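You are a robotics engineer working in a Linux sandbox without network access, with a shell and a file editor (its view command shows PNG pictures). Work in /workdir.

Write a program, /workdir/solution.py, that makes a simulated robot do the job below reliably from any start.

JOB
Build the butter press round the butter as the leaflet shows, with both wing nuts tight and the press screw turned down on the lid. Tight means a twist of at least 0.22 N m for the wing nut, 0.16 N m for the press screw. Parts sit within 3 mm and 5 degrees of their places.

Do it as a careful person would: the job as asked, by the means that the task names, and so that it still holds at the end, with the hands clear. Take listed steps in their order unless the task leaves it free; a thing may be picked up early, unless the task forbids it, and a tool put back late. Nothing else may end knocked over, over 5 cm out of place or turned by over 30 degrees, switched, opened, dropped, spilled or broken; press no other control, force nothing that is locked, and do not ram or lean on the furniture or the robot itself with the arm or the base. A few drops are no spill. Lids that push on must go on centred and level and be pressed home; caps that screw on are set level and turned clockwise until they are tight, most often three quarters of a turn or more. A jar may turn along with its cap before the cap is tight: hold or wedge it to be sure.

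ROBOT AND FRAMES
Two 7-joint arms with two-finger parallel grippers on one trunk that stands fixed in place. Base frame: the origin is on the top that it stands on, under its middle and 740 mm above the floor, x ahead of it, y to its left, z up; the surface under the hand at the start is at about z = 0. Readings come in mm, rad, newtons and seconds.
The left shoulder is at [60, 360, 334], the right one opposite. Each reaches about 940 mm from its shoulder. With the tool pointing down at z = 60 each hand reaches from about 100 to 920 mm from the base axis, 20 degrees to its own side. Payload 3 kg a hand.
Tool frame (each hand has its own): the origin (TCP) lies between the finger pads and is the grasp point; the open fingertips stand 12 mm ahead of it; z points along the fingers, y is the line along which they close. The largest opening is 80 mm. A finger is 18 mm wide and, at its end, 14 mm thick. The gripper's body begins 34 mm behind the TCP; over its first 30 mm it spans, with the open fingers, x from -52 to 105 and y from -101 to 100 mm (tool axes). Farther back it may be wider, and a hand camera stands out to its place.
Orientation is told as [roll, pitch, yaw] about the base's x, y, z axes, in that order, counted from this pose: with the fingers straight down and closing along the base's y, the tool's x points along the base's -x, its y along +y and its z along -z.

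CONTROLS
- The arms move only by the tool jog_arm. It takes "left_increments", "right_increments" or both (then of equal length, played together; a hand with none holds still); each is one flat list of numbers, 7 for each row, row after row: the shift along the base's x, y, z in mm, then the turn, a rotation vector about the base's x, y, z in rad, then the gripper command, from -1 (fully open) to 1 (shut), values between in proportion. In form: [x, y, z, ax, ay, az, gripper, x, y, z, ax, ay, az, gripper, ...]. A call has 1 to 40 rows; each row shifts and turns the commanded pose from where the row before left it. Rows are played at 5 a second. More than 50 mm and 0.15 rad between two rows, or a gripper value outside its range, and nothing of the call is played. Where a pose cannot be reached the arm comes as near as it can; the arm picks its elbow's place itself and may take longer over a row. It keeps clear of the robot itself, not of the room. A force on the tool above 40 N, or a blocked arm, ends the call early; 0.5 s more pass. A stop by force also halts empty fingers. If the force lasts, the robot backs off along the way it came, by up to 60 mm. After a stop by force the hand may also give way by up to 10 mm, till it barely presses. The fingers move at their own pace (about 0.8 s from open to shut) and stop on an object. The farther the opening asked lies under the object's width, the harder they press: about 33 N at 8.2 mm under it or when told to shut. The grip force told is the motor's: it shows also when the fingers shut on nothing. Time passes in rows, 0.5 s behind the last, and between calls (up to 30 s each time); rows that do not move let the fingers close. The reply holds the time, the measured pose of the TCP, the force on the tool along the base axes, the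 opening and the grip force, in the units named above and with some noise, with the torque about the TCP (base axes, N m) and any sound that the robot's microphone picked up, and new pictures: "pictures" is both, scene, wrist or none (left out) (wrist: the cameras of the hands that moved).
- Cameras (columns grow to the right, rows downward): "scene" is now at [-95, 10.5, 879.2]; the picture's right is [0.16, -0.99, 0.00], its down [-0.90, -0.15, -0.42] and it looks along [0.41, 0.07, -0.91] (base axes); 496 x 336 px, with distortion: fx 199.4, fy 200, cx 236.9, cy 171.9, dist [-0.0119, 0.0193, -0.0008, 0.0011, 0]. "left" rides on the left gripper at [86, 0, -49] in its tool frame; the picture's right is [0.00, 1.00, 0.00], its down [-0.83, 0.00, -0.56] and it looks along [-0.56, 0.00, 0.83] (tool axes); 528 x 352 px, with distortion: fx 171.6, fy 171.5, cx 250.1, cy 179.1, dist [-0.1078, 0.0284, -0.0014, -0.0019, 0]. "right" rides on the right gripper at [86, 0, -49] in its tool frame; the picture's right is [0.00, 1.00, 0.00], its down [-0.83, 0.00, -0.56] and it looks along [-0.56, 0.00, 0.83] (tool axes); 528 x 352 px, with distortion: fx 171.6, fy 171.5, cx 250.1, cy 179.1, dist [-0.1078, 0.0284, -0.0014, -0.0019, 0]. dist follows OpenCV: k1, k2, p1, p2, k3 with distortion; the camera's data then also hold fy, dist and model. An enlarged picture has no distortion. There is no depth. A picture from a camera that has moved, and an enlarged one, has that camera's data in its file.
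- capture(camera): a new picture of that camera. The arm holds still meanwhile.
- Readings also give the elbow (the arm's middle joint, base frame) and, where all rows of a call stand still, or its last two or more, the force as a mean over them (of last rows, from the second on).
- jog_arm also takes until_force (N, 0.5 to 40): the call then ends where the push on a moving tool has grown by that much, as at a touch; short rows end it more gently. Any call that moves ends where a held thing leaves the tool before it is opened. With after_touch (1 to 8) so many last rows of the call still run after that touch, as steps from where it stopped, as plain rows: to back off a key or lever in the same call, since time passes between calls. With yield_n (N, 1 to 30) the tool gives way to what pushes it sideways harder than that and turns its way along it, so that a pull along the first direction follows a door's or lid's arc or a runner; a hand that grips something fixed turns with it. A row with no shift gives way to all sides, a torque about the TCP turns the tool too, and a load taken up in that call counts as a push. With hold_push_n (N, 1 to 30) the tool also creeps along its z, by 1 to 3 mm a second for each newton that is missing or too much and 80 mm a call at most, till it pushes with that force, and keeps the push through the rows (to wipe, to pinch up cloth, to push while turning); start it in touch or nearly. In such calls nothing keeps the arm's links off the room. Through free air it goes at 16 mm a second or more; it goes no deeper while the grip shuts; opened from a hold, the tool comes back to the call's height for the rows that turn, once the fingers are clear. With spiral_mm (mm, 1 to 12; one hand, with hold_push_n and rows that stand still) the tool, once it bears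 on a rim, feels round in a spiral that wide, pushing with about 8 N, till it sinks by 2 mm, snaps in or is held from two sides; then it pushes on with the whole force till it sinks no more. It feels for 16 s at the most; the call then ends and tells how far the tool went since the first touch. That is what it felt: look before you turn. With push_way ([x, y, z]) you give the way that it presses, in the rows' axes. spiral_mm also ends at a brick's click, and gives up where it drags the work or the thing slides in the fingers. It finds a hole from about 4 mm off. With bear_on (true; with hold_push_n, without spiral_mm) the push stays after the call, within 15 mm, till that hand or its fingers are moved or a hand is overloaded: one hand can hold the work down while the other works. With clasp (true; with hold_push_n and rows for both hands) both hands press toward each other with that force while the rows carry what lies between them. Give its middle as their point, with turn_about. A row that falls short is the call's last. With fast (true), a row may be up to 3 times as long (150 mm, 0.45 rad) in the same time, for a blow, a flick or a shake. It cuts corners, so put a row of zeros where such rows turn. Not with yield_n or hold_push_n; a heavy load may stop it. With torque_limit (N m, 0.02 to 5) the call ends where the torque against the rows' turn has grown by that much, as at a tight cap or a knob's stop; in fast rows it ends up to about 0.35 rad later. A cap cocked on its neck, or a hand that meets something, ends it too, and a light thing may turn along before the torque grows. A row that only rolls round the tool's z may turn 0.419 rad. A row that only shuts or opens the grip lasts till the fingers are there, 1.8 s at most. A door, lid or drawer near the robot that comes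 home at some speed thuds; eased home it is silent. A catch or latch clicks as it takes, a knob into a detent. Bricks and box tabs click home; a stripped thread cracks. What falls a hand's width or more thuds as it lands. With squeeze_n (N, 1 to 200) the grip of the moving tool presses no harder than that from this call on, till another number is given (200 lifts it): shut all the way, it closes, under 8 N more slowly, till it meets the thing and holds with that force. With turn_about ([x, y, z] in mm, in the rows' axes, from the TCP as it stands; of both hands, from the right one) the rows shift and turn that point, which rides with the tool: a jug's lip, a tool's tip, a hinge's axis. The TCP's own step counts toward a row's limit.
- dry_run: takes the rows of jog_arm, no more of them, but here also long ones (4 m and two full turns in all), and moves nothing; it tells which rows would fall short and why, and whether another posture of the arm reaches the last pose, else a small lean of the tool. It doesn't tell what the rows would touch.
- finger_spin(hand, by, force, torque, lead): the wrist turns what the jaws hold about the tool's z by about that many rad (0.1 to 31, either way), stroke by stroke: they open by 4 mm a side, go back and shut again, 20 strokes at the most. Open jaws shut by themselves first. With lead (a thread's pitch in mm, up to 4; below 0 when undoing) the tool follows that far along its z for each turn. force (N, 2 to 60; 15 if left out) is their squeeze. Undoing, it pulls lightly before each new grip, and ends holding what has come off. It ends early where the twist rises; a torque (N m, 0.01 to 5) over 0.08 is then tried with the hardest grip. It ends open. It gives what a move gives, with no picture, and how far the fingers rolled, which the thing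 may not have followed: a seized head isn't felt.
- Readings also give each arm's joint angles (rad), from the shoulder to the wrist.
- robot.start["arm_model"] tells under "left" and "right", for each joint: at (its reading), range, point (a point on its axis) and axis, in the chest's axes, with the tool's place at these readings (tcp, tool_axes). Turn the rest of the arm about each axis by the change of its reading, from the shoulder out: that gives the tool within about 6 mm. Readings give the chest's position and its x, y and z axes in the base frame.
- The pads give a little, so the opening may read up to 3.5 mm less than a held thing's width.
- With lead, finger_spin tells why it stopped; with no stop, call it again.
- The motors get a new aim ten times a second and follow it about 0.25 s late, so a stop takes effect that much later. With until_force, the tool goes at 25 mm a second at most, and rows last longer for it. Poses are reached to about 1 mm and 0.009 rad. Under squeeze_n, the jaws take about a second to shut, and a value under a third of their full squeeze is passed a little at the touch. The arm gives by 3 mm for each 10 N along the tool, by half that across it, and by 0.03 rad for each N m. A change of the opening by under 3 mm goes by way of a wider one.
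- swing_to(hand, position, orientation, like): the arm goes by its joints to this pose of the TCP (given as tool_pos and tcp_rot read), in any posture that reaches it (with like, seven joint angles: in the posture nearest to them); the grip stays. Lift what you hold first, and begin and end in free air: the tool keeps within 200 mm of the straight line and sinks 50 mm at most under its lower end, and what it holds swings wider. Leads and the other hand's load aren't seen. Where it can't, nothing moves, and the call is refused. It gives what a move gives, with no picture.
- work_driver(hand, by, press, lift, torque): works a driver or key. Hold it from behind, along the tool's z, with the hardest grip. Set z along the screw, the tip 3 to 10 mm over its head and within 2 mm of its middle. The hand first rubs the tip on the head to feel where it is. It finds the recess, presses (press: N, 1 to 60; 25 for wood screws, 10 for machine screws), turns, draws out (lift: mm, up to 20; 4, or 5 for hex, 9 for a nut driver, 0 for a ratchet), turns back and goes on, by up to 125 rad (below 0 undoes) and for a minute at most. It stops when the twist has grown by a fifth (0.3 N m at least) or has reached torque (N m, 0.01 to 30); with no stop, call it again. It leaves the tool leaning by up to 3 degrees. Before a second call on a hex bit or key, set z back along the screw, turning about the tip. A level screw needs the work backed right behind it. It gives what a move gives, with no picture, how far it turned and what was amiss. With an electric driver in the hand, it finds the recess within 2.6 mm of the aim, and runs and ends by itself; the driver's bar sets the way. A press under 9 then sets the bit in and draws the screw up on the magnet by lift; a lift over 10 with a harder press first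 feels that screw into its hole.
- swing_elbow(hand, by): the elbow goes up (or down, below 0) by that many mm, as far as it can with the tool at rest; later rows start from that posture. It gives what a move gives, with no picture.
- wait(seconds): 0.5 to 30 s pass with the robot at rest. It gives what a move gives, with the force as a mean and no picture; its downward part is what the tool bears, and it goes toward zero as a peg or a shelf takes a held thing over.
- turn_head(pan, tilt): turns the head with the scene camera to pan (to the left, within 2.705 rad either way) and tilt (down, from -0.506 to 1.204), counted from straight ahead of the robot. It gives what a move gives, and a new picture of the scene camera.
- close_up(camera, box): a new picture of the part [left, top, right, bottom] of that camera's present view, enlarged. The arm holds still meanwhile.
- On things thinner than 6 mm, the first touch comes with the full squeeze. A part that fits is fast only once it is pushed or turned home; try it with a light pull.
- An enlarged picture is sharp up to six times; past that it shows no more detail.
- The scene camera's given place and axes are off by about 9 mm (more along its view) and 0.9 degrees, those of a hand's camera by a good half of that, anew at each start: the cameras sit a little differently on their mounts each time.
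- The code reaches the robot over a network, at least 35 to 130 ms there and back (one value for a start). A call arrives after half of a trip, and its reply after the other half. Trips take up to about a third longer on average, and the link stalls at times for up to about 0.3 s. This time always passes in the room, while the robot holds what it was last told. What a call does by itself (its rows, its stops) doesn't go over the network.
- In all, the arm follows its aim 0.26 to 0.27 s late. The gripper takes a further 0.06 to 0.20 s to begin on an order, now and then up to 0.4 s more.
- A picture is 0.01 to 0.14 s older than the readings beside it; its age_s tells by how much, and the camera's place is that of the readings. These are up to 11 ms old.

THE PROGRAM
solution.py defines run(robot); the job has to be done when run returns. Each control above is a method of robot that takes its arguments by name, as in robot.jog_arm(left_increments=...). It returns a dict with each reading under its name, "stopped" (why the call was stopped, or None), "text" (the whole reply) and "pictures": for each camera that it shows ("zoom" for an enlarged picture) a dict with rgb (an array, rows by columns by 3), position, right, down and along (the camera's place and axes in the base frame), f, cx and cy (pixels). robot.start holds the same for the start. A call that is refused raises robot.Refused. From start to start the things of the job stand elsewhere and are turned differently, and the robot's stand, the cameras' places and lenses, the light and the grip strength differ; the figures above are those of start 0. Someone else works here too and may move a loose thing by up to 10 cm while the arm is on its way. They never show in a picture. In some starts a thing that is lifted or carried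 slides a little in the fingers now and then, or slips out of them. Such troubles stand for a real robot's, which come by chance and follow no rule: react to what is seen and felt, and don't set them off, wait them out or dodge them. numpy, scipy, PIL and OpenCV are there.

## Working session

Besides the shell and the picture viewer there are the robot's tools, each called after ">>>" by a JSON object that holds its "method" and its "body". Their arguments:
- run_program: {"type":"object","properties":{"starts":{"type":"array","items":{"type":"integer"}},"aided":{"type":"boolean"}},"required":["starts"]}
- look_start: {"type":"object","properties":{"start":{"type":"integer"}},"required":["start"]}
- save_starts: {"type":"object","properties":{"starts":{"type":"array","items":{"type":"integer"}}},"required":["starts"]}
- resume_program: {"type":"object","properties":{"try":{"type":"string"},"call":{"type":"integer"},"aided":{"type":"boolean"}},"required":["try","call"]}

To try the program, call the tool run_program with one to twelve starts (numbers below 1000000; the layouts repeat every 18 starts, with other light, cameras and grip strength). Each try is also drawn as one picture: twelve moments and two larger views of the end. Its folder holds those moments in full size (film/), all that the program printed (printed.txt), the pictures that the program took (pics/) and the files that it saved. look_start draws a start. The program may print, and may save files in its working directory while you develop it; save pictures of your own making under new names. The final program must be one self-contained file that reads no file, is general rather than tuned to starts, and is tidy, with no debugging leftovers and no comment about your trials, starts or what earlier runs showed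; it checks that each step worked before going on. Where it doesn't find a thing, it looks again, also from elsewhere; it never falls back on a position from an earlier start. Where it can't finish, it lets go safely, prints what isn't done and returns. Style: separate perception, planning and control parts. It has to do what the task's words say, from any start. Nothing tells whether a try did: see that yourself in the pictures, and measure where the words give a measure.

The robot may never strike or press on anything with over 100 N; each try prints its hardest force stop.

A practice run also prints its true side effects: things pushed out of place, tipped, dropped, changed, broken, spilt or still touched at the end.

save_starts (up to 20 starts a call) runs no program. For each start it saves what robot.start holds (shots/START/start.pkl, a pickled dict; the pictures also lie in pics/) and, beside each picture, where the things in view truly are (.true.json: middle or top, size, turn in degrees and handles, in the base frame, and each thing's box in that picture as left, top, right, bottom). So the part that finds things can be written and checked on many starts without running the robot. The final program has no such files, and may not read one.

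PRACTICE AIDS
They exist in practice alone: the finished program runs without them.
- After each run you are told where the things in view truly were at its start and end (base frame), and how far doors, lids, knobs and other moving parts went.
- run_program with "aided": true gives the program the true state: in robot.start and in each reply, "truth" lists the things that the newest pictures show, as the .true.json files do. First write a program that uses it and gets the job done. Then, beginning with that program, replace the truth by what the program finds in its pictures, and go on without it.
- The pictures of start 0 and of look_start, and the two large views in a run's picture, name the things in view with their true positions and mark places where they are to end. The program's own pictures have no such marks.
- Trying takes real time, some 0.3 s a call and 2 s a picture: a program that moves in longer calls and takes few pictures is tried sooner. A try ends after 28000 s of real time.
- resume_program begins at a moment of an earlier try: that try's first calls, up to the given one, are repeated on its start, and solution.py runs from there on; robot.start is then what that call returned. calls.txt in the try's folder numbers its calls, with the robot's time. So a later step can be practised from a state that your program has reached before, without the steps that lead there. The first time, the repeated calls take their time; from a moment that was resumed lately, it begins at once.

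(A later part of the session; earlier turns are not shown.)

```bash
cd /workdir && cat src/c_perception.py
```

```text
# ======================================================================================
# Perception
# ======================================================================================

# How far a fit may shift and turn a standing thing, and, in the tool's axes, a held one.
ON_TABLE = np.array([8, 8, 0, 0, 0, 0.15])
ANYHOW = np.array([6, 6, 6, 0.15, 0.15, 0.15])
FIRMLY_HELD = np.array([0.7, 0.4, 0.3, 0.003, 0.005, 0.005])
LOOSELY_HELD = np.array([0.4, 0.4, 3, 0.003, 0.07, 0.005])
NEARLY_UPRIGHT = np.cos(0.1)


class View:
    """An undistorted picture; mount corrects the camera's stated pose."""

    def __init__(self, picture, mount, fingers=()):
        self.image = cv2.GaussianBlur(picture["rgb"].astype(np.float32), (0, 0), 0.8)
        self.focal = picture["f"]
        self.middle = np.array([picture["cx"], picture["cy"]]) - 0.5
        self.stated = shift(*picture["position"])
        axes = np.array([picture["right"], picture["down"], picture["along"]]).T
        self.stated[:3, :3] = Rotation.from_matrix(axes).as_matrix()
        self.mount, self.fingers = mount, list(fingers)

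    @property
    def pose(self):
        return self.stated @ self.mount.pose

    @property
    def eye(self):
        return self.pose[:3, 3]

    def project(self, points):
        local = apply(inverse(self.pose), points)
        return local[..., :2] / local[..., 2:].clip(min=1) * self.focal + self.middle

    def shows(self, points, scene=(), border=4):
        """Which points lie in the picture with nothing in front of them."""
        pixels = self.project(points)
        shown = ((pixels > border) & (pixels < np.array(self.image.shape[1::-1]) - 1 - border)).all(1)
        for things, shrink in (scene, 0.2), (self.fingers, -1.5):
            for thing in things:
                local = inverse(thing.pose)
                shown[shown] = ~thing.shape.blocks(apply(local, self.eye), apply(local, points[shown]), shrink)
        return shown

    def cover(self, things, margin):
        """A mask of the pixels that the things cover."""
        mask = np.zeros(self.image.shape[:2], np.float32)
        for thing in things:
            for low, high in thing.shape.hull_boxes():
                pixels = self.project(apply(thing.pose, list(itertools.product(*zip(low - margin, high + margin)))))
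                cv2.fillConvexPoly(mask, cv2.convexHull(pixels.clip(-1e4, 1e4).round().astype(np.int32)), 1)
        return mask

    def colours(self):
        """Redness, blueness and brightness of each pixel against the mat, which is the least red thing."""
        red, green, blue = np.log(self.image + 8).transpose(2, 0, 1)
        colours = np.dstack([red - green, blue - green, green])
        return colours - np.median(colours[red - green < np.percentile(red - green, 40)], axis=0)


def sample(image, pixels):
    pixels = (pixels if pixels.ndim > 2 else pixels[None]).astype(np.float32)
    return cv2.remap(image, pixels, None, cv2.INTER_LINEAR, borderMode=cv2.BORDER_REPLICATE)


def likeness(colours, colour):
    return np.exp(-0.5 * (((colours - colour[0]) / colour[1]) ** 2).sum(-1)).astype(np.float32)


class EdgeMatch:
    """The visible edge points of a thing, and the edges that a view shows across each of them."""

    def __init__(self, view, thing, scene, reach):
        self.view, self.thing = view, thing
        points, tangents = thing.shape.edges_from(apply(inverse(thing.pose), view.eye))
        shown = view.shows(apply(thing.pose, points), [thing] + [other for other in scene if other is not thing])
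        self.points = points[shown]
        self.pixels = view.project(apply(thing.pose, self.points))
        along = unit(view.project(apply(thing.pose, self.points + 0.1 * tangents[shown])) - self.pixels)
        rays = unit(self.points - apply(inverse(thing.pose), view.eye))
        self.lengths = np.linalg.norm(np.cross(rays, tangents[shown]), axis=1)      # 0 for an edge seen end-on
        self.normals = along[:, ::-1] * [1, -1]
        self.scale = view.focal / max(norm(thing.centre() - view.eye), 70)      # pixels to a mm
        self.blur = np.hypot(0.6, 0.3 * self.scale)
        if len(self.points):
            self._search(along, min(reach * self.scale, 40) + 3 * self.blur + 2)

    def _search(self, along, reach):
        steps = np.arange(-np.ceil(reach), np.ceil(reach) + 0.1, 0.5)
        across = self.pixels[:, None] + steps[:, None] * self.normals[:, None]
        profile = np.mean([sample(self.view.image, across + k * along[:, None]) for k in (-2, 0, 2)], axis=0)
        slope = np.linalg.norm(profile[:, 2:] - profile[:, :-2], axis=2)
        before, peak, after = slope[:, :-2], slope[:, 1:-1], slope[:, 2:]
        contrast = (peak / (0.035 * profile[:, 2:-2].mean(2) + 2.5)) ** 2
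        self.strengths = contrast / (1 + contrast) * ((peak > before) & (peak >= after))
        self.offsets = steps[2:-2] + 0.25 * (before - after) / np.minimum(before - 2 * peak + after, -1e-6)

    def errors(self, spread):
        """For each point the way to its likeliest edge, in pixels, and how well that edge agrees."""
        moved = self.view.project(apply(self.thing.pose, self.points)) - self.pixels
        gaps = self.offsets - (moved * self.normals).sum(1)[:, None]
        agreement = self.strengths * np.exp(-0.5 * (gaps / spread) ** 2)
        best = np.arange(len(gaps)), agreement.argmax(1)
        return gaps[best], agreement[best]

    def jacobian(self, frame):
        """How the points move across their edges when they are shifted and turned in a frame."""
        points, camera = apply(self.thing.pose, self.points), self.view.pose
        local = apply(inverse(camera), points)
        depthwise = -(self.normals * local[:, :2]).sum(1) / local[:, 2]
        pull = np.c_[self.normals, depthwise] * (self.view.focal / local[:, 2:]) @ camera[:3, :3].T
        return np.c_[pull @ frame[:3, :3], np.cross(points - frame[:3, 3], pull) @ frame[:3, :3]]


def match_edges(views, things, scene, reach):
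    matches = [EdgeMatch(view, thing, scene, reach) for view in views for thing in things]
    return [match for match in matches if len(match.points) >= 8]


def agreement(views, thing, scene):
    """How well the views show the thing's edges where its pose puts them, from 0 to 1."""
    matches = match_edges(views, [thing], scene, 0)
    return sum(m.errors(1.3 * m.blur)[1] @ m.lengths for m in matches) / (sum(m.lengths.sum() for m in matches) + 1e-6)


def support(views, thing, scene):
    """Unlike agreement, this grows with the number of edges that are seen to fit."""
    matches = match_edges(views, [thing], scene, 0)
    return sum((m.errors(1.3 * m.blur)[1] - 0.4) @ m.lengths for m in matches) / len(views) / len(thing.shape.points)


def fit(views, things, loose, scene, reach=4.0, pivot=shift()):
    """Lays the things' edges on those in the views by changing the poses in loose.

    loose maps things and camera mounts to the shifts and turns that they are allowed about
    the pivot, a frame in their own axes. reach is how far, in mm, the edges may be off.
    """
    slots = {item: slice(6 * k, 6 * k + 6) for k, item in enumerate(loose)}
    stiffness = 1 / np.concatenate(list(loose.values())).clip(min=1e-6) ** 2
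    change = np.zeros(len(stiffness))
    for off in np.geomspace(reach, 0.2, 3 + int(reach > 3) + int(reach > 8)):
        matches = match_edges(views, things, scene, 1.5 * off)
        for narrowing in 0.9, 0.7, 0.5, 0.4:
            normal, pull = np.diag(stiffness), -stiffness * change
            for match in matches:
                spread = np.hypot(1.3 * match.blur, narrowing * off * match.scale)
                gaps, weights = match.errors(spread)
                rows = np.zeros((len(gaps), len(change)))
                if match.thing in slots:
                    rows[:, slots[match.thing]] = match.jacobian(match.thing.pose @ pivot)
                if match.view.mount in slots:
                    rows[:, slots[match.view.mount]] = -match.jacobian(match.view.pose @ pivot)
                weighted = rows.T * weights * match.lengths / (2 * spread) ** 2
                normal, pull = normal + weighted @ rows, pull + weighted @ gaps
            step = np.linalg.solve(normal, pull)
            change += step
            for item, slot in slots.items():
                item.pose = item.pose @ pivot @ advance(shift(), step[slot]) @ inverse(pivot)


class PlanView:
    """A view redrawn as seen from straight above, one map for each height, to search things in."""

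    CELL, DIRECTIONS = 2.0, 12
    REGION = (0, 740), (-620, 700)

    def __init__(self, view):
        self.view, self.colours, self.maps = view, view.colours(), {}
        cells = np.stack(np.meshgrid(*(np.arange(*ends, 10.0) for ends in self.REGION), [0.0]), -1).reshape(-1, 3)
        cells = cells[view.shows(cells), :2]
        axes = [np.arange(low, high, self.CELL) for low, high in zip(cells.min(0) - 10, cells.max(0) + 10)]
        self.grid = np.stack(np.meshgrid(*axes, indexing="ij"), -1)
        self.free = None
        self.claim([])

    def claim(self, things, margin=-1.5):
        """Leaves only those pixels free that neither the fingers nor these things cover."""
        self.free = np.pad(1 - self.view.cover(things + self.view.fingers, margin)[2:-2, 2:-2], 2)

    def redraw(self, image, height):
        return sample(image, self.view.project(np.dstack([self.grid, np.full(self.grid.shape[:2], height)])))

    def colour_map(self, colour, height):
        return self.redraw(likeness(self.colours, colour) * self.free, height)

    def edge_maps(self, height):
        """For each direction, how surely an edge that runs that way passes through each cell."""
        if height not in self.maps:
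            image = self.redraw(np.log(self.view.image + 20), height)
            x, y = (cv2.Sobel(image, cv2.CV_32F, *order) / 8 for order in ((0, 1), (1, 0)))
            xx, xy, yy = (x * x).sum(2), (x * y).sum(2), (y * y).sum(2)
            ways = np.linspace(0, 2 * np.pi, self.DIRECTIONS, endpoint=False, dtype=np.float32)[:, None, None]
            along = (xx + yy) / 2 + (xx - yy) / 2 * np.cos(ways) + xy * np.sin(ways)
            self.maps[height] = (xx + yy - along) / (xx + yy + 5 * along + 0.04 ** 2)
        return self.maps[height]

    def gather(self, maps, layers, cells, points):
        """For each cell the mean over points, counted from that cell, each read from its layer of maps."""
        strides = [maps.shape[2], 1]
        offsets = layers * maps[0].size + np.round(points[:, :2] / self.CELL).astype(int) @ strides
        return maps.take(offsets[:, None] + cells @ strides, mode="clip").mean(0)

    def guesses(self, kind, count):
        """The likeliest poses of a standing thing of this kind, by its upper edges and its colours."""
        shape = kind.shape
        upper = (np.abs(shape.tangents[:, 2]) < 0.8) & ~shape.blocks(1e5 * UP, shape.points)
        upper &= shape.points[:, 2] > min(height for *_, height in kind.patches) - 3
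        chosen = np.flatnonzero(upper)[::max(1, upper.sum() // 50)]
        points, slants = shape.points[chosen], np.arctan2(shape.tangents[chosen, 1], shape.tangents[chosen, 0])
        heights, levels = np.unique(kind.foot + 2 * np.round(points[:, 2] / 2), return_inverse=True)
        edges = np.concatenate([self.edge_maps(height) for height in heights])
        tints = np.array([self.colour_map(colour, kind.foot + height) for colour, *_, height in kind.patches])
        spots = np.array([(x, y, k) for k, (_, xs, ys, _) in enumerate(kind.patches) for x in xs for y in ys])
        window = max(int(np.ptp(shape.corners()[:, :2], axis=0).min() / self.CELL), 15)
        cells = np.argwhere(cv2.blur(tints.max(0), (window, window)) > 0.04)
        best, best_yaw = np.zeros((2, *self.grid.shape[:2]), np.float32)
        steps = int(kind.period * np.hypot(*points[:, :2].T).max() / 3.5) + 1
        for yaw in np.linspace(0, min(kind.period, np.pi), steps, endpoint=False):
            tint = self.gather(tints, spots[:, 2], cells, apply(turn(z=yaw), spots))
            likely = cells[tint > 0.15]
            ways = np.round((slants + yaw) / np.pi * self.DIRECTIONS).astype(int) % self.DIRECTIONS
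            score = self.gather(edges, levels * self.DIRECTIONS + ways, likely, apply(turn(z=yaw), points))
            score *= tint[tint > 0.15] ** 0.4
            better = score > best[tuple(likely.T)]
            best[tuple(likely[better].T)], best_yaw[tuple(likely[better].T)] = score[better], yaw
        peaks = map(tuple, np.argwhere((best == cv2.dilate(best, np.ones((7, 7)))) & (best > 0.2)))
        peaks = sorted(peaks, key=lambda cell: -best[cell])[:count]
        return [shift(*self.grid[cell], kind.foot) @ turn(z=best_yaw[cell]) for cell in peaks]

    def tint(self, thing):
        """How well the thing's spots have their colours, from 0 to 1."""
        values = []
        for colour, xs, ys, height in thing.kind.patches:
            pixels = self.view.project(apply(thing.pose, list(itertools.product(xs, ys, [height]))))
            values.append(np.mean(likeness(sample(self.colours, pixels), colour) * sample(self.free, pixels)))
        return float(np.prod(values) ** (1 / len(values)))

    def outlines(self, mask, least):
        """The table points of each patch of a mask that has at least so many square mm."""
        count, labels = cv2.connectedComponents(cv2.morphologyEx(mask.astype(np.uint8), cv2.MORPH_OPEN, np.ones((2, 2))))
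        patches = (self.grid[labels == label] for label in range(1, count))
        return [patch for patch in patches if len(patch) * self.CELL ** 2 > least]

    def leaflets(self):
        """The white sheets that lean away from the robot, found by their edges on the table."""
        found = []
        for patch in self.outlines(self.colour_map(WHITE, 0) > 0.25, 2000):
            ys, first = np.unique(patch[:, 1], return_index=True)
            xs = patch[first, 0]
            slants = np.linspace(-0.4, 0.4, 81)
            gaps = xs - slants[:, None] * ys
            fronts = np.percentile(gaps, 25, axis=1)
            on_edge = np.abs(gaps - fronts[:, None]) < 3
            k = on_edge.sum(1).argmax()
            low, high = ys[on_edge[k]][[0, -1]]
            if on_edge[k].sum() * self.CELL > 130 and xs.min() > 300:
                middle = (low + high) / 2
                pose = shift(fronts[k] + slants[k] * middle - 1, middle) @ turn(z=-slants[k]) @ turn(y=LEAFLET_LEAN)
                found.append(Thing("leaflet", Shape().solid((0, 60), span((high - low) / 2 + 2), (0, 300)), pose))
        return found

    def clutter(self, known):
        """Whatever is neither mat nor a known thing, as boxes to keep clear of."""
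        self.claim(known, margin=8)
        redness, blueness, brightness = self.colours.transpose(2, 0, 1)
        foreign = redness + 0.15 * brightness.clip(-0.3, 0.5) > 0.14
        found = []
        for patch in self.outlines(self.redraw(foreign * self.free, 0) > 0.5, 500):
            middle, size, degrees = cv2.minAreaRect(patch.astype(np.float32))
            shape = Shape().solid(span(size[0] / 2), span(size[1] / 2), (0, CLUTTER_HEIGHT))
            found.append(Thing("clutter", shape, shift(*middle) @ turn(z=np.radians(degrees))))
        return found


def best_fit(views, thing, scene, play, starts, pivot=shift()):
    """Fits the thing from several starting poses, keeps the best, and tells how well it agrees."""
    trials, others = [thing.at(pose) for pose in starts], [other for other in scene if other is not thing]
    for trial in trials:
        fit(views, [trial], {trial: play}, others, pivot=pivot)
    scores = [agreement(views, trial, others) for trial in trials]
    thing.pose = trials[int(np.argmax(scores))].pose
    return max(scores)


def settle(views, thing, scene, reach=0, spin=0.0, both_ways=True):
    """Fits a resting thing that may be so far off and so much turned; a standing one both ways round if they differ."""
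    pivot = shift(*thing.shape.centre()) @ inverse(righting(thing.pose[2, :3]))
    period, steps = thing.kind.period if is_upright(thing.pose) else np.pi, np.arange(-reach, reach + 1, 5)
    count = int(spin * np.ptp(thing.shape.corners()) / 15)
    yaws = list(np.arange(-count, count + 1) * spin / max(count, 1)) + [np.pi] * (both_ways and period > np.pi)
    starts = [thing.pose @ pivot @ shift(x, y) @ turn(z=yaw) @ inverse(pivot) for x in steps for y in steps for yaw in yaws]
    return best_fit(views, thing, scene, ON_TABLE * [1, 1, 1, 1, 1, period > 0], starts, pivot)


def fit_held(view, part, scene, tool, margin):
    """Fits a held part. It is taken to sit as it was gripped, unless a slid pose agrees better by a margin."""
    held, slid = inverse(tool) @ part.pose, part.at(part.pose)
    spin = [0, 0, 0, 0, 0, 0.2 * (part.name in ("lid", "nut"))]      # these are held by a round stem
    starts = [tool @ shift(z=z) @ turn(y=tilt) @ held for z in (0, 4) for tilt in (-0.07, 0, 0.07)]
    others = [thing for thing in scene if thing is not part]
    firm = best_fit([view], part, others, FIRMLY_HELD + spin, [tool @ shift(x) @ held for x in (0, -1, 1)], inverse(held))
    loose = best_fit([view], slid, others, LOOSELY_HELD + spin, starts, inverse(held))
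    if loose > firm + .06: note('  held', firm, loose, loose > firm + margin, difference(held, inverse(tool) @ slid.pose))  # DEBUG
    if loose > firm + margin:
        part.pose = slid.pose
    return max(firm, loose)


def overlaps(thing, scene):
    """Whether the thing's middle lies within another part of the kit, other than its holder."""
    for other in scene:
        if other.kind and other.name != thing.kind.holder:
            middle, corners = apply(inverse(other.pose), thing.centre()), other.shape.corners()
            if (middle > corners.min(0) - 3).all() and (middle < corners.max(0) + 3).all():
                return True
    return False


def rate(plan, thing, scene, both_ways=True):
    """Fits the thing to a plan's view, and tells how surely it stands there."""
    shown = plan.view.shows(apply(thing.pose, thing.shape.points)).mean()
    if shown < 0.6 or plan.tint(thing) < 0.05:
        return 0.0
    return settle([plan.view], thing, scene, both_ways=both_ways) * plan.tint(thing) ** 0.3 * shown


def still_there(plans, thing, scene):
    others = [other for other in scene if other is not thing and other.kind]
    trials = [(plan, thing.at(thing.pose)) for plan in plans]
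    score, trial = max(((rate(plan, trial, others, False), trial) for plan, trial in trials), key=lambda pair: pair[0])
    if score < .6: note('  still', score, trial)  # DEBUG
    if score > 0.5:
        thing.pose = trial.pose
    return score > 0.5


def detect(plans, name, scene, least=0.45):
    """A thing of this kind that is not in the scene yet, or None. Its holder is searched first."""
    kind = KINDS[name]
    holders = [thing for thing in scene if thing.name == kind.holder]
    sockets = [holder.pose @ turn(z=yaw) @ shift(*socket, kind.foot)
               for holder in holders for yaw in (0, np.pi) for socket in kind.sockets]
    for plan in plans:
        plan.claim([thing for thing in scene if thing not in holders])
    for anywhere, least in (False, 0.3), (True, least):
        rated = []
        for plan in plans:
            for pose in plan.guesses(kind, 3) if anywhere else sockets:
                thing = Thing(name, kind.shape, pose, kind)
                rated.append((rate(plan, thing, scene), thing))
        rated = [(score, thing) for score, thing in rated if not overlaps(thing, scene)]
        score, thing = max(rated, key=lambda pair: pair[0], default=(0, None))
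        note('detect', name, anywhere, sorted([r[0] for r in rated])[::-1][:4])  # DEBUG
        if score > least:
            return thing
    return None


def evidence(view, kind, scene, margin=0.5):
    """How much each pixel's colour speaks for a thing of this kind and against all that is known, from -1 to 1."""
    def tint(palette):
        return np.max([likeness(colours, (mean, np.multiply(spread, [1, 1, 1.5]))) for mean, spread in palette], axis=0)

    colours = view.colours()
    own, rival = tint(kind.colours), likeness(colours, MAT) + 0.08
    for thing in scene:
        rival = np.maximum(rival, view.cover([thing], margin) * (tint(thing.kind.colours) if thing.kind else own))
    return (own - rival) / (own + rival) * np.pad(1 - view.cover(view.fingers, 1)[1:-1, 1:-1], 1)


class Silhouettes:
    """Searches views for the pose in which a thing covers most pixels of its colours, and fewest others."""

    def __init__(self, views, kind, scene):
        self.views, self.kind = views, kind
        self.maps = self.sharp = [evidence(view, kind, scene) for view in views]
        points, self.normals = kind.shape.skin(160)
        self.points = points - kind.shape.centre()

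    def blur(self, width, point):
        self.maps = [cv2.GaussianBlur(image, (0, 0), width * view.focal / norm(view.eye - point))
                     for image, view in zip(self.sharp, self.views)]

    def scores(self, centres, turns):
        points = centres[:, None] + self.points @ turns.transpose(0, 2, 1)
        total = points[..., 2].min(1).clip(max=0) / 20      # it cannot sink into the table
        for view, image in zip(self.views, self.maps):
            facing = (np.einsum("nij,ni->nj", turns, unit(view.eye - centres)) @ self.normals.T).clip(min=0)
            total += 4 * (facing * sample(image, view.project(points))).mean(1) / len(self.views)
        return total

    def search(self, around, reach, count=600):
        """The best poses within reach of a point, by climbing from many random ones."""
        random, size = np.random.default_rng(0), np.linalg.norm(self.points, axis=1).max()
        self.blur(size / 6, around)
        centres = around + random.uniform(-reach, reach, (20, count, 3))
        centres[..., 2] = np.abs(centres[..., 2])
        hull = sum(sample(image, view.project(centres)) for view, image in zip(self.views, self.maps))
        centres = centres[hull.argmax(0), np.arange(count)]
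        turns = Rotation.random(count, random_state=0).as_matrix()
        for step in 0.4, 0.2, 0.1, 0.05, 0.025:
            self.blur(max(step * size / 4, 0.5), around)
            scores = self.scores(centres, turns)
            for _ in range(25):
                moves = random.normal(0, step, (len(scores), 6)) * (random.random((len(scores), 6)) < 0.5)
                trial = centres + moves[:, :3] * size / 2, Rotation.from_rotvec(moves[:, 3:]).as_matrix() @ turns
                gains = (self.scores(*trial) - scores).clip(min=0)
                centres[gains > 0], turns[gains > 0], scores = trial[0][gains > 0], trial[1][gains > 0], scores + gains
            features = np.c_[centres / size, turns.reshape(-1, 9) / 2]
            outdone = ((cdist(features, features) < 0.25) & (scores[:, None] < scores)).any(1)
            best = np.argsort(outdone - scores)[:len(scores) // 2]
            centres, turns = centres[best], turns[best]
        poses = np.tile(np.eye(4), (len(turns), 1, 1))
        poses[:, :3, :3], poses[:, :3, 3] = turns, centres - turns @ self.kind.shape.centre()
        return list(poses)

    def score(self, thing):
        return float(self.scores(thing.centre()[None], thing.pose[None, :3, :3])[0])


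def look_alikes(kind):
    """The turns about its middle after which a thing fills much the same box, one for each way up."""
    size, middle, found = np.ptp(kind.shape.corners(), axis=0), shift(*kind.shape.centre()), []
    for vector in Rotation.create_group("O").as_rotvec():
        pose = turn(*vector)
        twin = kind.period < 4 and any(np.allclose(pose[:, 2], other[:, 2]) for other in found)
        if np.allclose(np.abs(pose[:3, :3]) @ size, size, rtol=0.22) and not twin:
            found.append(pose)
    return [middle @ pose @ inverse(middle) for pose in found]


def buried(thing, scene):
    """The greatest share of a thing that lies within one of the others."""
    points, normals = thing.shape.skin(60)
    points = apply(thing.pose, points - 2 * normals)
    return max(other.shape.holds(apply(inverse(other.pose), points)).mean() for other in scene)


def tidied(thing):
    """A round thing turned till its y is level, and one that nearly stands stood quite upright."""
    up = thing.pose[2, :3]
    if up[2] > NEARLY_UPRIGHT:
        x, y, height = thing.centre() - thing.shape.centre()
        height = min(0, thing.kind.foot, height, key=lambda level: 2.5 if level == height else abs(level - height))
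        return thing.at(shift(x, y, height) @ turn(z=heading(thing.pose)))
    return thing if thing.kind.period else thing.at(thing.pose @ turn(z=np.arctan2(up[1], up[0])))


def locate(views, name, scene, around, hints):
    """A thing of this kind that lies anyhow near a point, or None. The hints are poses that it may well have."""
    def rating(thing):
        return support(views, thing, scene) + 0.15 * silhouettes.score(thing) - max(buried(thing, scene) - 0.45, 0)

    def refine(poses):
        trials = [Thing(name, kind.shape, pose, kind) for pose in poses]
        for trial in trials:
            fit(views, [trial], {trial: ANYHOW}, scene, 5, shift(*kind.shape.centre()))
        note('refine', [(rating(t), t) for t in trials])  # DEBUG
        return max(trials, key=lambda trial: rating(trial) + 0.02 * (trial.pose[2, 2] > NEARLY_UPRIGHT))

    kind = KINDS[name]
    silhouettes = Silhouettes(views, kind, scene)
    best = refine(silhouettes.search(around, 65)[:12] + [pose for pose in hints if norm(pose[:2, 3] - around[:2]) < 110])
    best = refine([best.pose @ flip for flip in look_alikes(kind)])
    note('locate', rating(best), agreement(views, best, scene), best, best.pose[2, :3], *views)  # DEBUG
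    return tidied(best) if rating(best) > 0.085 and agreement(views, best, scene) > 0.4 else None


def landing(start, end, scene):
    """The first point of a straight way at which a small part would rest on a thing of the kit; else the way's end."""
    way = np.linspace(start, end, 150)
    rests = np.any([thing.shape.holds(apply(inverse(thing.pose), way - 10 * UP)) for thing in scene if thing.kind], axis=0)
    return way[rests.argmax() if rests.any() else -1]


def suspects(plans, name, scene, likely):
    """Points at which the views show unexplained patches of a thing's colours; first those near a likely point."""
    kind, rated, points = replace(KINDS[name], trim=()), [], []
    sizes = np.ptp(kind.shape.hull_boxes(), axis=1)
    usual = (sizes * np.roll(sizes, 1, axis=1)).sum() / 2       # the mean area of its silhouette
    for plan in plans:
        for patch in plan.outlines(plan.redraw(evidence(plan.view, kind, scene, 3), 14) > 0.3, usual / 12):
            point = landing(plan.view.eye, np.r_[patch.mean(0), 14], scene)
            area = len(patch) * (plan.CELL * (plan.view.eye - point)[2] / (plan.view.eye[2] - 14)) ** 2
            rated.append((abs(np.log(area / usual)) + min(norm((point - other)[:2]) for other in likely) / 130, point))
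    for cost, point in sorted(rated, key=lambda pair: pair[0]):
        if cost < 4.5 and all(norm(point - other) > 45 for other in points):
            note('  suspect', cost, point)  # DEBUG
            points.append(point)
    return points
```

```bash
cd /workdir && sed -n 1,420p src/d_planning.py
```

```text
# ======================================================================================
# Planning
# ======================================================================================

READY_HEIGHT = 330.0    # an empty hand swings from place to place at this height
LOOK_HEIGHT = 70.0      # the hand looks at a part from this far above its grasp
HOVER_HEIGHT = 9.0      # and at the seat with the part this far above all that it could touch
RELEASE_GAP = 7.0       # how much wider than a part the fingers open to let it go
TURNING_OPENING = 56.0  # they open this far to pass round a wing nut or the knob
EASY, FAIR, DESPERATE = 6, 12, 25       # costs of plans
ROW = 40.0, 0.13        # the longest shift and turn of one row
WORK_AREA = (100, 600), (-420, 540)     # where parts may be set down
MOULD = Shape().solid(span(80), span(50), (TOP, RIM + 20))
TRUNK = Thing("trunk", Shape().cylinder(0, 0, 40, (0, 900))
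              .cylinder(60, 360, 52, (0, 420)).cylinder(60, -360, 52, (0, 420)))
WALL = Thing("wall", Shape().solid((700, 900), span(1500), (0, 900)))       # behind the leaflets
TABLE = Thing("table", Shape().solid(span(2000), span(2000), (-100, 0)))
ARM_FEET = Thing("feet", Shape().solid((-100, 140), (260, 460), (0, 60)).solid((-100, 140), (-460, -260), (0, 60)))


def raised(pose, height):
    return shift(z=height) @ pose


@dataclass(eq=False)
class Grip:
    """A way to hold a part, or to set the fingertips on top of it in order to drag it along."""
    width: float            # its thickness between the pads
    depth: float            # how far it must rise from where it stands, and the fingers over it
    grasps: list            # tool poses in its frame, each with a cost
    gap: float = 16         # how much wider than the part the fingers open to take it
    drags: bool = False
    slants: bool = False    # whether the fingers come and go along their own length instead of plumb

    @property
    def opening(self):
        return min(self.width + self.gap, 80)

    def best_grasps(self):
        cheapest = min(cost for cost, _ in self.grasps)
        return [grasp for cost, grasp in self.grasps if cost < cheapest + 0.01][:4]

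    def backed(self, pose):
        """Where the fingers are clear of a part that they take or leave in this pose."""
        return pose @ shift(z=-self.depth) if self.slants else raised(pose, self.depth)


def from_above(floor, headings, offsets=(0,), tilts=(0,)):
    """Grasps on an upright part, with the fingertips down to floor; upright and central ones cost least.

    At a heading of zero the fingers close along the part's y.
    """
    return [(abs(offset - 8 * tilt) / 12 + 3 * abs(tilt),
             turn(z=yaw) @ shift(offset, 0, floor + 12 * np.cos(tilt) + 9.5 * abs(np.sin(tilt))) @ turn(y=tilt) @ DOWN)
            for yaw, offset, tilt in itertools.product(headings, offsets, tilts)]


@dataclass(eq=False)
class Step:
    """One step of the leaflet: where its parts go on the board, and how they are handled."""
    name: str
    seats: list
    entry: float            # how far over its seat the part comes clear
    grip: Grip
    aside: tuple = None     # the grips for moving it to a handier spot first
    rests: tuple = ()       # such spots on the press, each with a cost, if the table will not do
    squeeze: float = 200
    push: float = 12
    edge_on: bool = False   # whether the camera sees too little of the held part to measure a slide
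    lead_in: float = None   # how far over its seat it meets what guides it, if that is less than entry
    thread: float = 0       # how far over its seat a threaded part comes to rest when it is set on
    pitch: float = 0
    torque: float = 0       # what it is tightened to

    def __post_init__(self):
        self.lead_in = self.lead_in or self.entry
        self.aside = (self.grip,) if self.aside is None else self.aside


ALONG, ACROSS, AROUND = (0, np.pi), span(np.pi / 2), tuple(np.arange(12) * np.pi / 6)
ASKEW = tuple(yaw + off for off in (0, -0.45, 0.45) for yaw in ALONG)
TILTS = 0, 0.15, 0.3, 0.45, 0.6, 0.75, 0.85
BAR_GRIP = Grip(34, 18, from_above(8.5, ALONG, range(-75, 76, 15), (0, 0.25, 0.5)), gap=9)
STEPS = {step.name: step for step in [
    Step("plate", [shift(z=TOP - 6)], 6, Grip(53, 15, from_above(8.5, ALONG, (-20, -10, 0, 10, 20), TILTS[:5])), push=8,
         aside=(Grip(14, 10, from_above(18, AROUND, (0, -14), (0, -0.15, -0.3)), gap=0, drags=True),
                Grip(53, 18, from_above(4, ALONG, (-20, 0, 20), TILTS[:4])))),
    Step("butter", [shift(z=TOP + 12)], 2, Grip(48, 30, from_above(14, ALONG, (-20, -10, 0, 10), TILTS[:5])),
         aside=(Grip(48, 30, from_above(14, ALONG, (-10, 0, 10, 16, 22, 30), TILTS)),), squeeze=14, push=3,
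         rests=[(abs(wrap(2 * yaw)) / 2 + abs(x) / 25, shift(x, 0, TOP + 12) @ turn(z=yaw))
                for x in (-25, 0, 25) for yaw in AROUND]),
    Step("side", [shift(0, -34.5, TOP - 10), shift(0, 34.5, TOP - 10) @ turn(z=np.pi)], 64,
         Grip(14, 18, from_above(64.5, ALONG, (0,), TILTS[:4])), lead_in=10),
    Step("end", [shift(x, 0, TOP) for x in span(56.5)], 64,
         Grip(13, 22, from_above(54.5, ACROSS, (0, 5, 10, 15, 20), TILTS[2:5])), edge_on=True),
    Step("clamp", [shift(x, 0, RIM - 29) for x in span(70.5)], 29,
         Grip(13, 12, from_above(29.8, ACROSS, (15, 20, 25, 30, 35), TILTS[:5])), edge_on=True,
         aside=(Grip(13, 14, from_above(28, ACROSS, (-20, 0, 20, 40), TILTS[:6])),)),
    Step("lid", [shift(z=RIM - 12)], 14, Grip(24, 22, from_above(16, AROUND, (0,), TILTS[:4])), push=6,
         aside=(Grip(24, 22, from_above(16, AROUND, (0,), TILTS[:6])),)),
    Step("crossbar", [shift(z=SHOULDER)], 32, BAR_GRIP,
         aside=(Grip(24, 10, from_above(20, ACROSS, (0,), (0, -0.1)), gap=10, drags=True), BAR_GRIP)),
    Step("nut", [shift(x, 0, SHOULDER + 20) for x in span(POST)], 12, Grip(17, 25, from_above(1.5, ALONG)),
         aside=(Grip(17, 25, from_above(1.5, ASKEW, (0,), TILTS)), Grip(41, 22, from_above(4, ACROSS, (0,), TILTS))),
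         rests=[(0, shift(x, 0, SHOULDER + 20) @ turn(z=yaw)) for x in span(52) for yaw in AROUND],
         push=4, thread=7.5, pitch=1.25, torque=0.32),
    Step("screw", [shift(z=RIM + 22)], 36, Grip(40.5, 22, from_above(53, AROUND[::3])), aside=(),
         push=4, thread=17, pitch=4, torque=0.26),
]}

# Where a part that lies anyhow can be pinched: boxes in its frame, and the axes along which the fingers close on them.
HOLDS = {
    "plate": [(span(49), span(26.5), (6, 18), "yz"), (span(35), span(17), (0, 18), "z")],
    "butter": [(span(42), span(24), (4, 36), "y"), (span(42), span(20), (0, 40), "z")],
    "side": [(span(78), span(7), (0, 74), "yz")],
    "end": [(span(6.5), span(32), (0, 64), "xyz")],
    "clamp": [(span(6.5), span(49), (28.5, 36), "xz")],
    "lid": [(span(49), span(26.5), (0, 14), "yz")],
    "crossbar": [(span(125), span(17), (0, 20), "yz")],
    "nut": [(span(20.5), span(2), (10, 20), "x"), (span(4), span(8.5), (0, 13), "y")],
    "screw": [(span(20.25), span(5), (54, 68), "x"), (span(5), span(20.25), (54, 68), "y")],
}


def camera_over(target, distance, yaw, pitch, camera):
    """The tool pose from which a hand's camera, whose pose in the tool is given, looks at a point."""
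    pose = turn(z=yaw) @ turn(y=pitch) @ DOWN
    return shift(*(target - apply(pose @ camera, [0, 0, distance]))) @ pose


def hand_heading(tool):
    return float(np.arctan2(-tool[0, 1], tool[1, 1]))


def path(start, end, extra_turns=0, row=ROW, eased=True):
    """Row by row from one tool pose to another; the heading changes the short way, plus whole turns."""
    spin = wrap(hand_heading(end) - hand_heading(start)) + 2 * np.pi * extra_turns
    tip = rotation_vector(inverse(turn(z=spin) @ start) @ end)
    way = end[:3, 3] - start[:3, 3]
    length = max(norm(way) / row[0], (np.hypot(spin, norm(tip)) + abs(tip[2])) / row[1], 1e-3)
    shares = np.linspace(0, 1, int(np.ceil(length * (1.57 if eased else 1))) + 1)[1:]
    poses = []
    for share in (1 - np.cos(np.pi * shares)) / 2 if eased else shares:
        poses.append(turn(z=share * spin) @ start @ turn(*share * tip))
        poses[-1][:3, 3] = start[:3, 3] + share * way
    return poses


def stroke(start, axis, angle, drop=0.0, row=0.13):
    """Row by row a turn about an upright axis through a point, sinking evenly by drop."""
    shares = np.linspace(0, 1, int(np.ceil(abs(angle) / row)) + 1)[1:]
    return [raised(turn_about(axis, share * angle) @ start, -share * drop) for share in shares]


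class Obstacles:
    """Things as oriented boxes, to measure how far something keeps from them."""

    def __init__(self, things):
        self.kit = [thing for thing in things if thing is not TRUNK]
        boxes = [thing.shape.hull_boxes() for thing in things]
        self.centres = np.vstack([apply(thing.pose, box.mean(1)) for thing, box in zip(things, boxes)])
        self.halves = np.vstack([(box[:, 1] - box[:, 0]) / 2 for box in boxes])
        self.axes = np.vstack([[thing.pose[:3, :3].T] * len(box) for thing, box in zip(things, boxes)])
        self.extents = (self.halves[:, None] @ np.abs(self.axes))[:, 0]

    def clearance(self, shape, pose, enough=30.0):
        """A lower bound on the gap, by separating axes, up to what is enough; below zero they overlap."""
        boxes, own = shape.hull_boxes(), pose[:3, :3].T
        middles, halves = apply(pose, boxes.sum(1) / 2), (boxes[:, 1] - boxes[:, 0]) / 2
        apart = np.abs(middles - self.centres[:, None]) - halves @ np.abs(own) - self.extents[:, None]
        near = (apart < enough).all(2).any(1)
        if not near.any():
            return enough
        axes = self.axes[near]
        crossed = cross(own[None, :, None], axes[:, None]).reshape(-1, 9, 3)
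        ways = unit(np.concatenate([np.broadcast_to(own, axes.shape), axes, crossed], axis=1))
        apart = np.abs(ways @ middles.T - ways @ self.centres[near, :, None]) - np.abs(ways @ own.T) @ halves.T
        apart -= np.abs(ways @ axes.transpose(0, 2, 1)) @ self.halves[near, :, None]
        return min(float(np.where(np.abs(ways).sum(2, keepdims=True) > 0.5, apart, -np.inf).max(1).min()), enough)


def is_clear(poses, loads, obstacles, gap=14):
    """loads are the shapes that move with the tool, each with its pose in the tool's frame."""
    return all(obstacles.clearance(shape, pose @ place, gap + 1) > gap for pose in poses for shape, place in loads)


@dataclass
class Route:
    """Tool poses row by row, the joint angles at their end, and the least room that the joints had."""
    poses: list
    joints: np.ndarray
    room: float = np.inf


class Arm:
    """The kinematics of one arm."""

    ROOM = 0.1          # how far, in rad, moves should keep from the joints' ends
    STRETCHED = 0.55    # joint 4 when the arm is as good as straight
    WRIST = 210, 88     # from the TCP back to the last link, and from there across to the wrist
    FOLDED = 240        # the wrist keeps this far from the shoulder where it has the choice

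    def __init__(self, model, chest):
        self.zero, self.limits = np.array(model["at"]), np.array(model["range"], float)
        self.limits[3, 0] = self.STRETCHED
        self.points, self.axes = np.array(model["point"]) + chest, unit(np.array(model["axis"]))
        self.tool = shift(*np.add(model["tcp"], chest))
        self.tool[:3, :3] = Rotation.from_matrix(np.transpose(model["tool_axes"])).as_matrix()
        self.neighbour = self.points[0] * [1, -1, 1]        # the other shoulder
        self.descents = {}

    def chain(self, joints):
        """The tool's pose, and a point and the direction of each joint's axis."""
        links = np.tile(np.eye(4), (7, 1, 1))
        links[:, :3, :3] = Rotation.from_rotvec(self.axes * (joints - self.zero)[:, None]).as_matrix()
        links[:, :3, 3] = self.points - np.einsum("kij,kj->ki", links[:, :3, :3], self.points)
        links = np.array(list(itertools.accumulate(links, np.matmul)))
        points = np.einsum("kij,kj->ki", links[:, :3, :3], self.points) + links[:, :3, 3]
        return links[-1] @ self.tool, points, np.einsum("kij,kj->ki", links[:, :3, :3], self.axes)

    def forward(self, joints):
        """The tool's pose, and its Jacobian."""
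        pose, points, axes = self.chain(joints)
        return pose, np.hstack([cross(axes, pose[:3, 3] - points), axes]).T

    def forearm(self, joints):
        """The pose at the wrist whose y is the axis of joint 6 and whose z points along the forearm."""
        _, points, axes = self.chain(joints)
        pose, along = shift(*points[5]), axes[4] * np.sign(axes[4] @ (points[5] - points[3]))
        pose[:3, :3] = np.transpose([np.cross(axes[5], along), axes[5], along])
        return pose

    def follow(self, route, poses):
        """The route carried on through these poses with the least joint motion; joints rest at their ends."""
        joints, room, weights = route.joints, route.room, np.array([1, 1, 1, 300, 300, 300])
        for target in poses + poses[-1:]:
            pose, jacobian = self.forward(joints)
            jacobian, error = jacobian * weights[:, None], difference(pose, target) * weights
            step, free = np.zeros(7), np.ones(7, bool)
            for _ in range(2):
                part = jacobian * free
                wish = joints + step + part.T @ np.linalg.solve(part @ part.T + 25 * np.eye(6), error - jacobian @ step)
                step, free = wish.clip(*self.limits.T) - joints, wish == wish.clip(*self.limits.T)
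                if free.all():
                    break
            joints = joints + step
            room = min(room, (np.abs(self.limits.T - joints).min(0) * [1, 1, 1, 2, 1, 1, 0.6]).min())
            if norm(error - jacobian @ step) > 3 or np.abs(step).max() > 0.6:
                return Route(route.poses + poses, joints, -1)
        return Route(route.poses + poses, joints, room)

    def posture(self, pose):
        """A route that consists of this pose alone, reached with the elbow straight up."""
        way = pose[:3, 3] - self.points[0]
        joints = np.array([self.axes[0, 2] * np.arctan2(way[1], way[0]), 0, 0, 1.9, 0, 1.2, 0])
        spin = np.sign(self.axes[6, 2]) * (hand_heading(pose) - hand_heading(self.forward(joints)[0]))
        joints[6] = self.limits[6].mean() + wrap(spin - self.limits[6].mean())
        route = self.follow(Route([], joints), path(self.forward(joints)[0], pose, row=(70, 0.3), eased=False))
        return Route([pose], route.joints, route.room)

    def fold(self, pose):
        """How far the wrist is from the shoulder."""
        way = apply(inverse(pose), self.points[0]) + [0, 0, self.WRIST[0]]
        return np.hypot(way[2], np.hypot(*way[:2]) - self.WRIST[1])

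    def berth(self, pose):
        """How much nearer the hand may come to the other arm's column, which is wider at the top."""
        gap = np.linalg.norm(apply(pose, HAND_OUTLINE)[:, :2] - self.neighbour[:2], axis=1).min()
        return gap - np.interp(pose[2, 3], (40, 110, 210), (104, 128, 150))

    def outward(self, pose, least=FOLDED):
        """The pose moved, if need be, till the arm need not fold too much and keeps clear of the other."""
        for _ in range(8):
            lack, source = max((least - self.fold(pose), self.points[0]), (-self.berth(pose), self.neighbour),
                               key=lambda pair: pair[0])
            if lack < 0.3:
                break
            pose = shift(*lack * unit((pose[:3, 3] - source) * [1, 1, 0])) @ pose
        return pose

    def leg(self, start, end, extra_turns=0):
        """A path that bends round the shoulder where the straight one would come too near it."""
        least, poses = min(self.FOLDED, self.fold(start), self.fold(end)), [start]
        for pose in path(start, end, extra_turns):
            bent = self.outward(pose, least)
            too_far = norm(bent[:3, 3] - poses[-1][:3, 3]) > ROW[0] + 5
            poses += path(poses[-1], bent, eased=False) if too_far else [bent]
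        return poses[1:]

    def through(self, route, waypoints):
        """The route carried on through waypoints, turning whichever way round the wrist can."""
        for end in waypoints:
            start = route.poses[-1]
            if route.room < 0 or np.abs(start - end).max() < 1e-4:
                continue
            options = [self.follow(route, self.leg(start, end))]
            wrist = options[0].joints[6] - self.limits[6].mean()
            if abs(wrist) > np.ptp(self.limits[6]) / 2 - 3 * self.ROOM:
                options.append(self.follow(route, self.leg(start, end, -np.sign(wrist * self.axes[6, 2]))))
            route = max(options, key=lambda option: option.room)
        return route

    def over(self, pose, height):
        return self.outward(raised(pose, height - pose[2, 3]))

    def ready(self, pose):
        """High above a pose, but well in front of the trunk and the shoulders."""
        return self.over(shift(max(380 - pose[0, 3], 0)) @ pose, READY_HEIGHT)

    def round_shoulder(self, start, end):
        """The stops that divide a wide swing round the shoulder into short ones."""
        shoulder = self.points[0] * [1, 1, 0]
        first, last = (np.arctan2(pose[1, 3] - shoulder[1], pose[0, 3] - shoulder[0]) for pose in (start, end))
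        ways = np.linspace(first, last, int(abs(last - first) / 1.3) + 2)[1:-1]
        return [shift(*shoulder) @ turn(z=way) @ shift(480, 0, 420) @ DOWN for way in ways]

    def way_down(self, pose, backed):
        """Waypoints from the ready pose: above all things, where the hand looks, and straight from backed to the pose."""
        look = self.over(backed, max(pose[2, 3] + LOOK_HEIGHT, backed[2, 3]))
        return [self.over(backed, max(look[2, 3], 210)), look, backed, pose]

    def leeway(self, pose, backed):
        """A quick test: by how much the pose is neither too near a shoulder nor too far from its own."""
        return min(735 - self.fold(pose), self.fold(backed) - 195, 1.5 * self.berth(backed))

    def descent(self, pose, backed):
        key = (np.round([pose, backed], 3) + 0).tobytes()
        if key not in self.descents:
            self.descents[key] = (self.through(self.posture(self.ready(pose)), self.way_down(pose, backed))
                                  if self.leeway(pose, backed) > 0 else Route([pose], self.zero, -1))
        return self.descents[key]

    def reluctance(self, pose):
        """A cost that leaves each side of the table to its own arm, and keeps the hand from the other's foot."""
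        return -pose[1, 3] / self.points[0, 1] + (max(45 - self.berth(pose), 0) / 14) ** 2

    def transit(self, route, end, loads, obstacles):
        """The route carried on to a pose: up, across at a clear height, and down; or None.

        loads are the hand and a part in it, which may graze its surroundings on the way up if it does so at first.
        """
        start = route.poses[-1]
        lowest, pocket = max(start[2, 3], end[2, 3]), min(obstacles.clearance(loads[1][0], start @ loads[1][1]) - 0.5, 1)
        for by_middle in False, True:
            levels = (level for level in np.arange(lowest, max(lowest, 340) + 1, 20)
                      if is_clear(self.crossing(start, end, level, by_middle, row=(50, 0.6)), loads, obstacles))
            for level in itertools.islice(levels, 3):
                over = self.crossing(start, end, level, by_middle, row=(np.inf, np.inf))
                climb = self.through(route, over[:1])
                across = self.through(climb, over[1:])
                whole = self.through(across, [end])
                stretches = ((whole.poses[len(route.poses):len(climb.poses)], loads[:1], 1),
                             (whole.poses[len(route.poses):len(climb.poses)], loads[1:], pocket),
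                             (whole.poses[len(climb.poses):len(across.poses):2], loads, 10),
                             (whole.poses[len(across.poses):], loads, 1))
                if whole.room >= 0 and all(is_clear(poses, moved, obstacles, gap) for poses, moved, gap in stretches):
                    return whole
        return None

    def crossing(self, start, end, level, by_middle, row):
        """Poses on a level way from above one pose to above another; the hand may turn over the table's middle."""
        over = [self.over(start, level), self.over(end, level)]
        if by_middle:
            over[1:1] = [shift(400, 0, level) @ shift(*-pose[:3, 3]) @ pose for pose in over]
        return over[:1] + [pose for a, b in zip(over, over[1:]) for pose in path(a, b, row=row, eased=False)]


@dataclass(eq=False)
class Plan:
    """Which hand takes which part how, and to which pose."""
    cost: float
    hand: "Hand"
    part: Thing
    grip: Grip
    grasp: np.ndarray       # the tool in the part's frame
    goal: np.ndarray        # the part in the base frame
    step: Step = None       # None if the part only goes aside
    route: Route = None     # from the ready pose to the goal
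    crossing: list = None   # the stretch of it from above the part to above the goal
    origin: np.ndarray = None   # once the fingers have come near: where the part stood
    held: np.ndarray = None     # while it is taken: the part in the tool's frame

    def __post_init__(self):
        self.pick = self.part.pose @ self.grasp

    @property
    def hover(self):
        """How far over its goal the part is brought."""
        return HOVER_HEIGHT + (self.step.entry if self.step else 0)

    @property
    def loads(self):
        return [(hand_shape(self.grip.width), shift()), (self.part.shape, inverse(self.grasp))]

    @property
    def holds(self):
        return self.held is not None and self.hand.width > self.grip.width - 5

    def is_like(self, other):
        """Whether both plans take a part with the arm in much the same posture."""
        gap = difference(self.pick, other.pick)
        return self.hand is other.hand and norm(gap[:3]) < 25 and norm(gap[3:]) < 0.07

    def pull(self):
        """Row by row the fingers drag the part to its goal."""
        return path(self.pick, self.goal @ self.grasp, row=(5, 0.04), eased=False)


def crowding(tool, opening, obstacles):
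    """What it costs that the hand comes near other things in this pose."""
    body = obstacles.clearance(HAND_BODY, tool)
    fingers = obstacles.clearance(finger_shape(opening), tool) if body > 2.5 else 0
    return np.inf if fingers < 0.3 else (max(13 - body, 0) / 4) ** 2 + max(2.5 - fingers, 0) ** 2 / 2


def plan_route(plan, obstacles):
    """The whole way of a plan from the ready pose to the part's goal, or None."""
```

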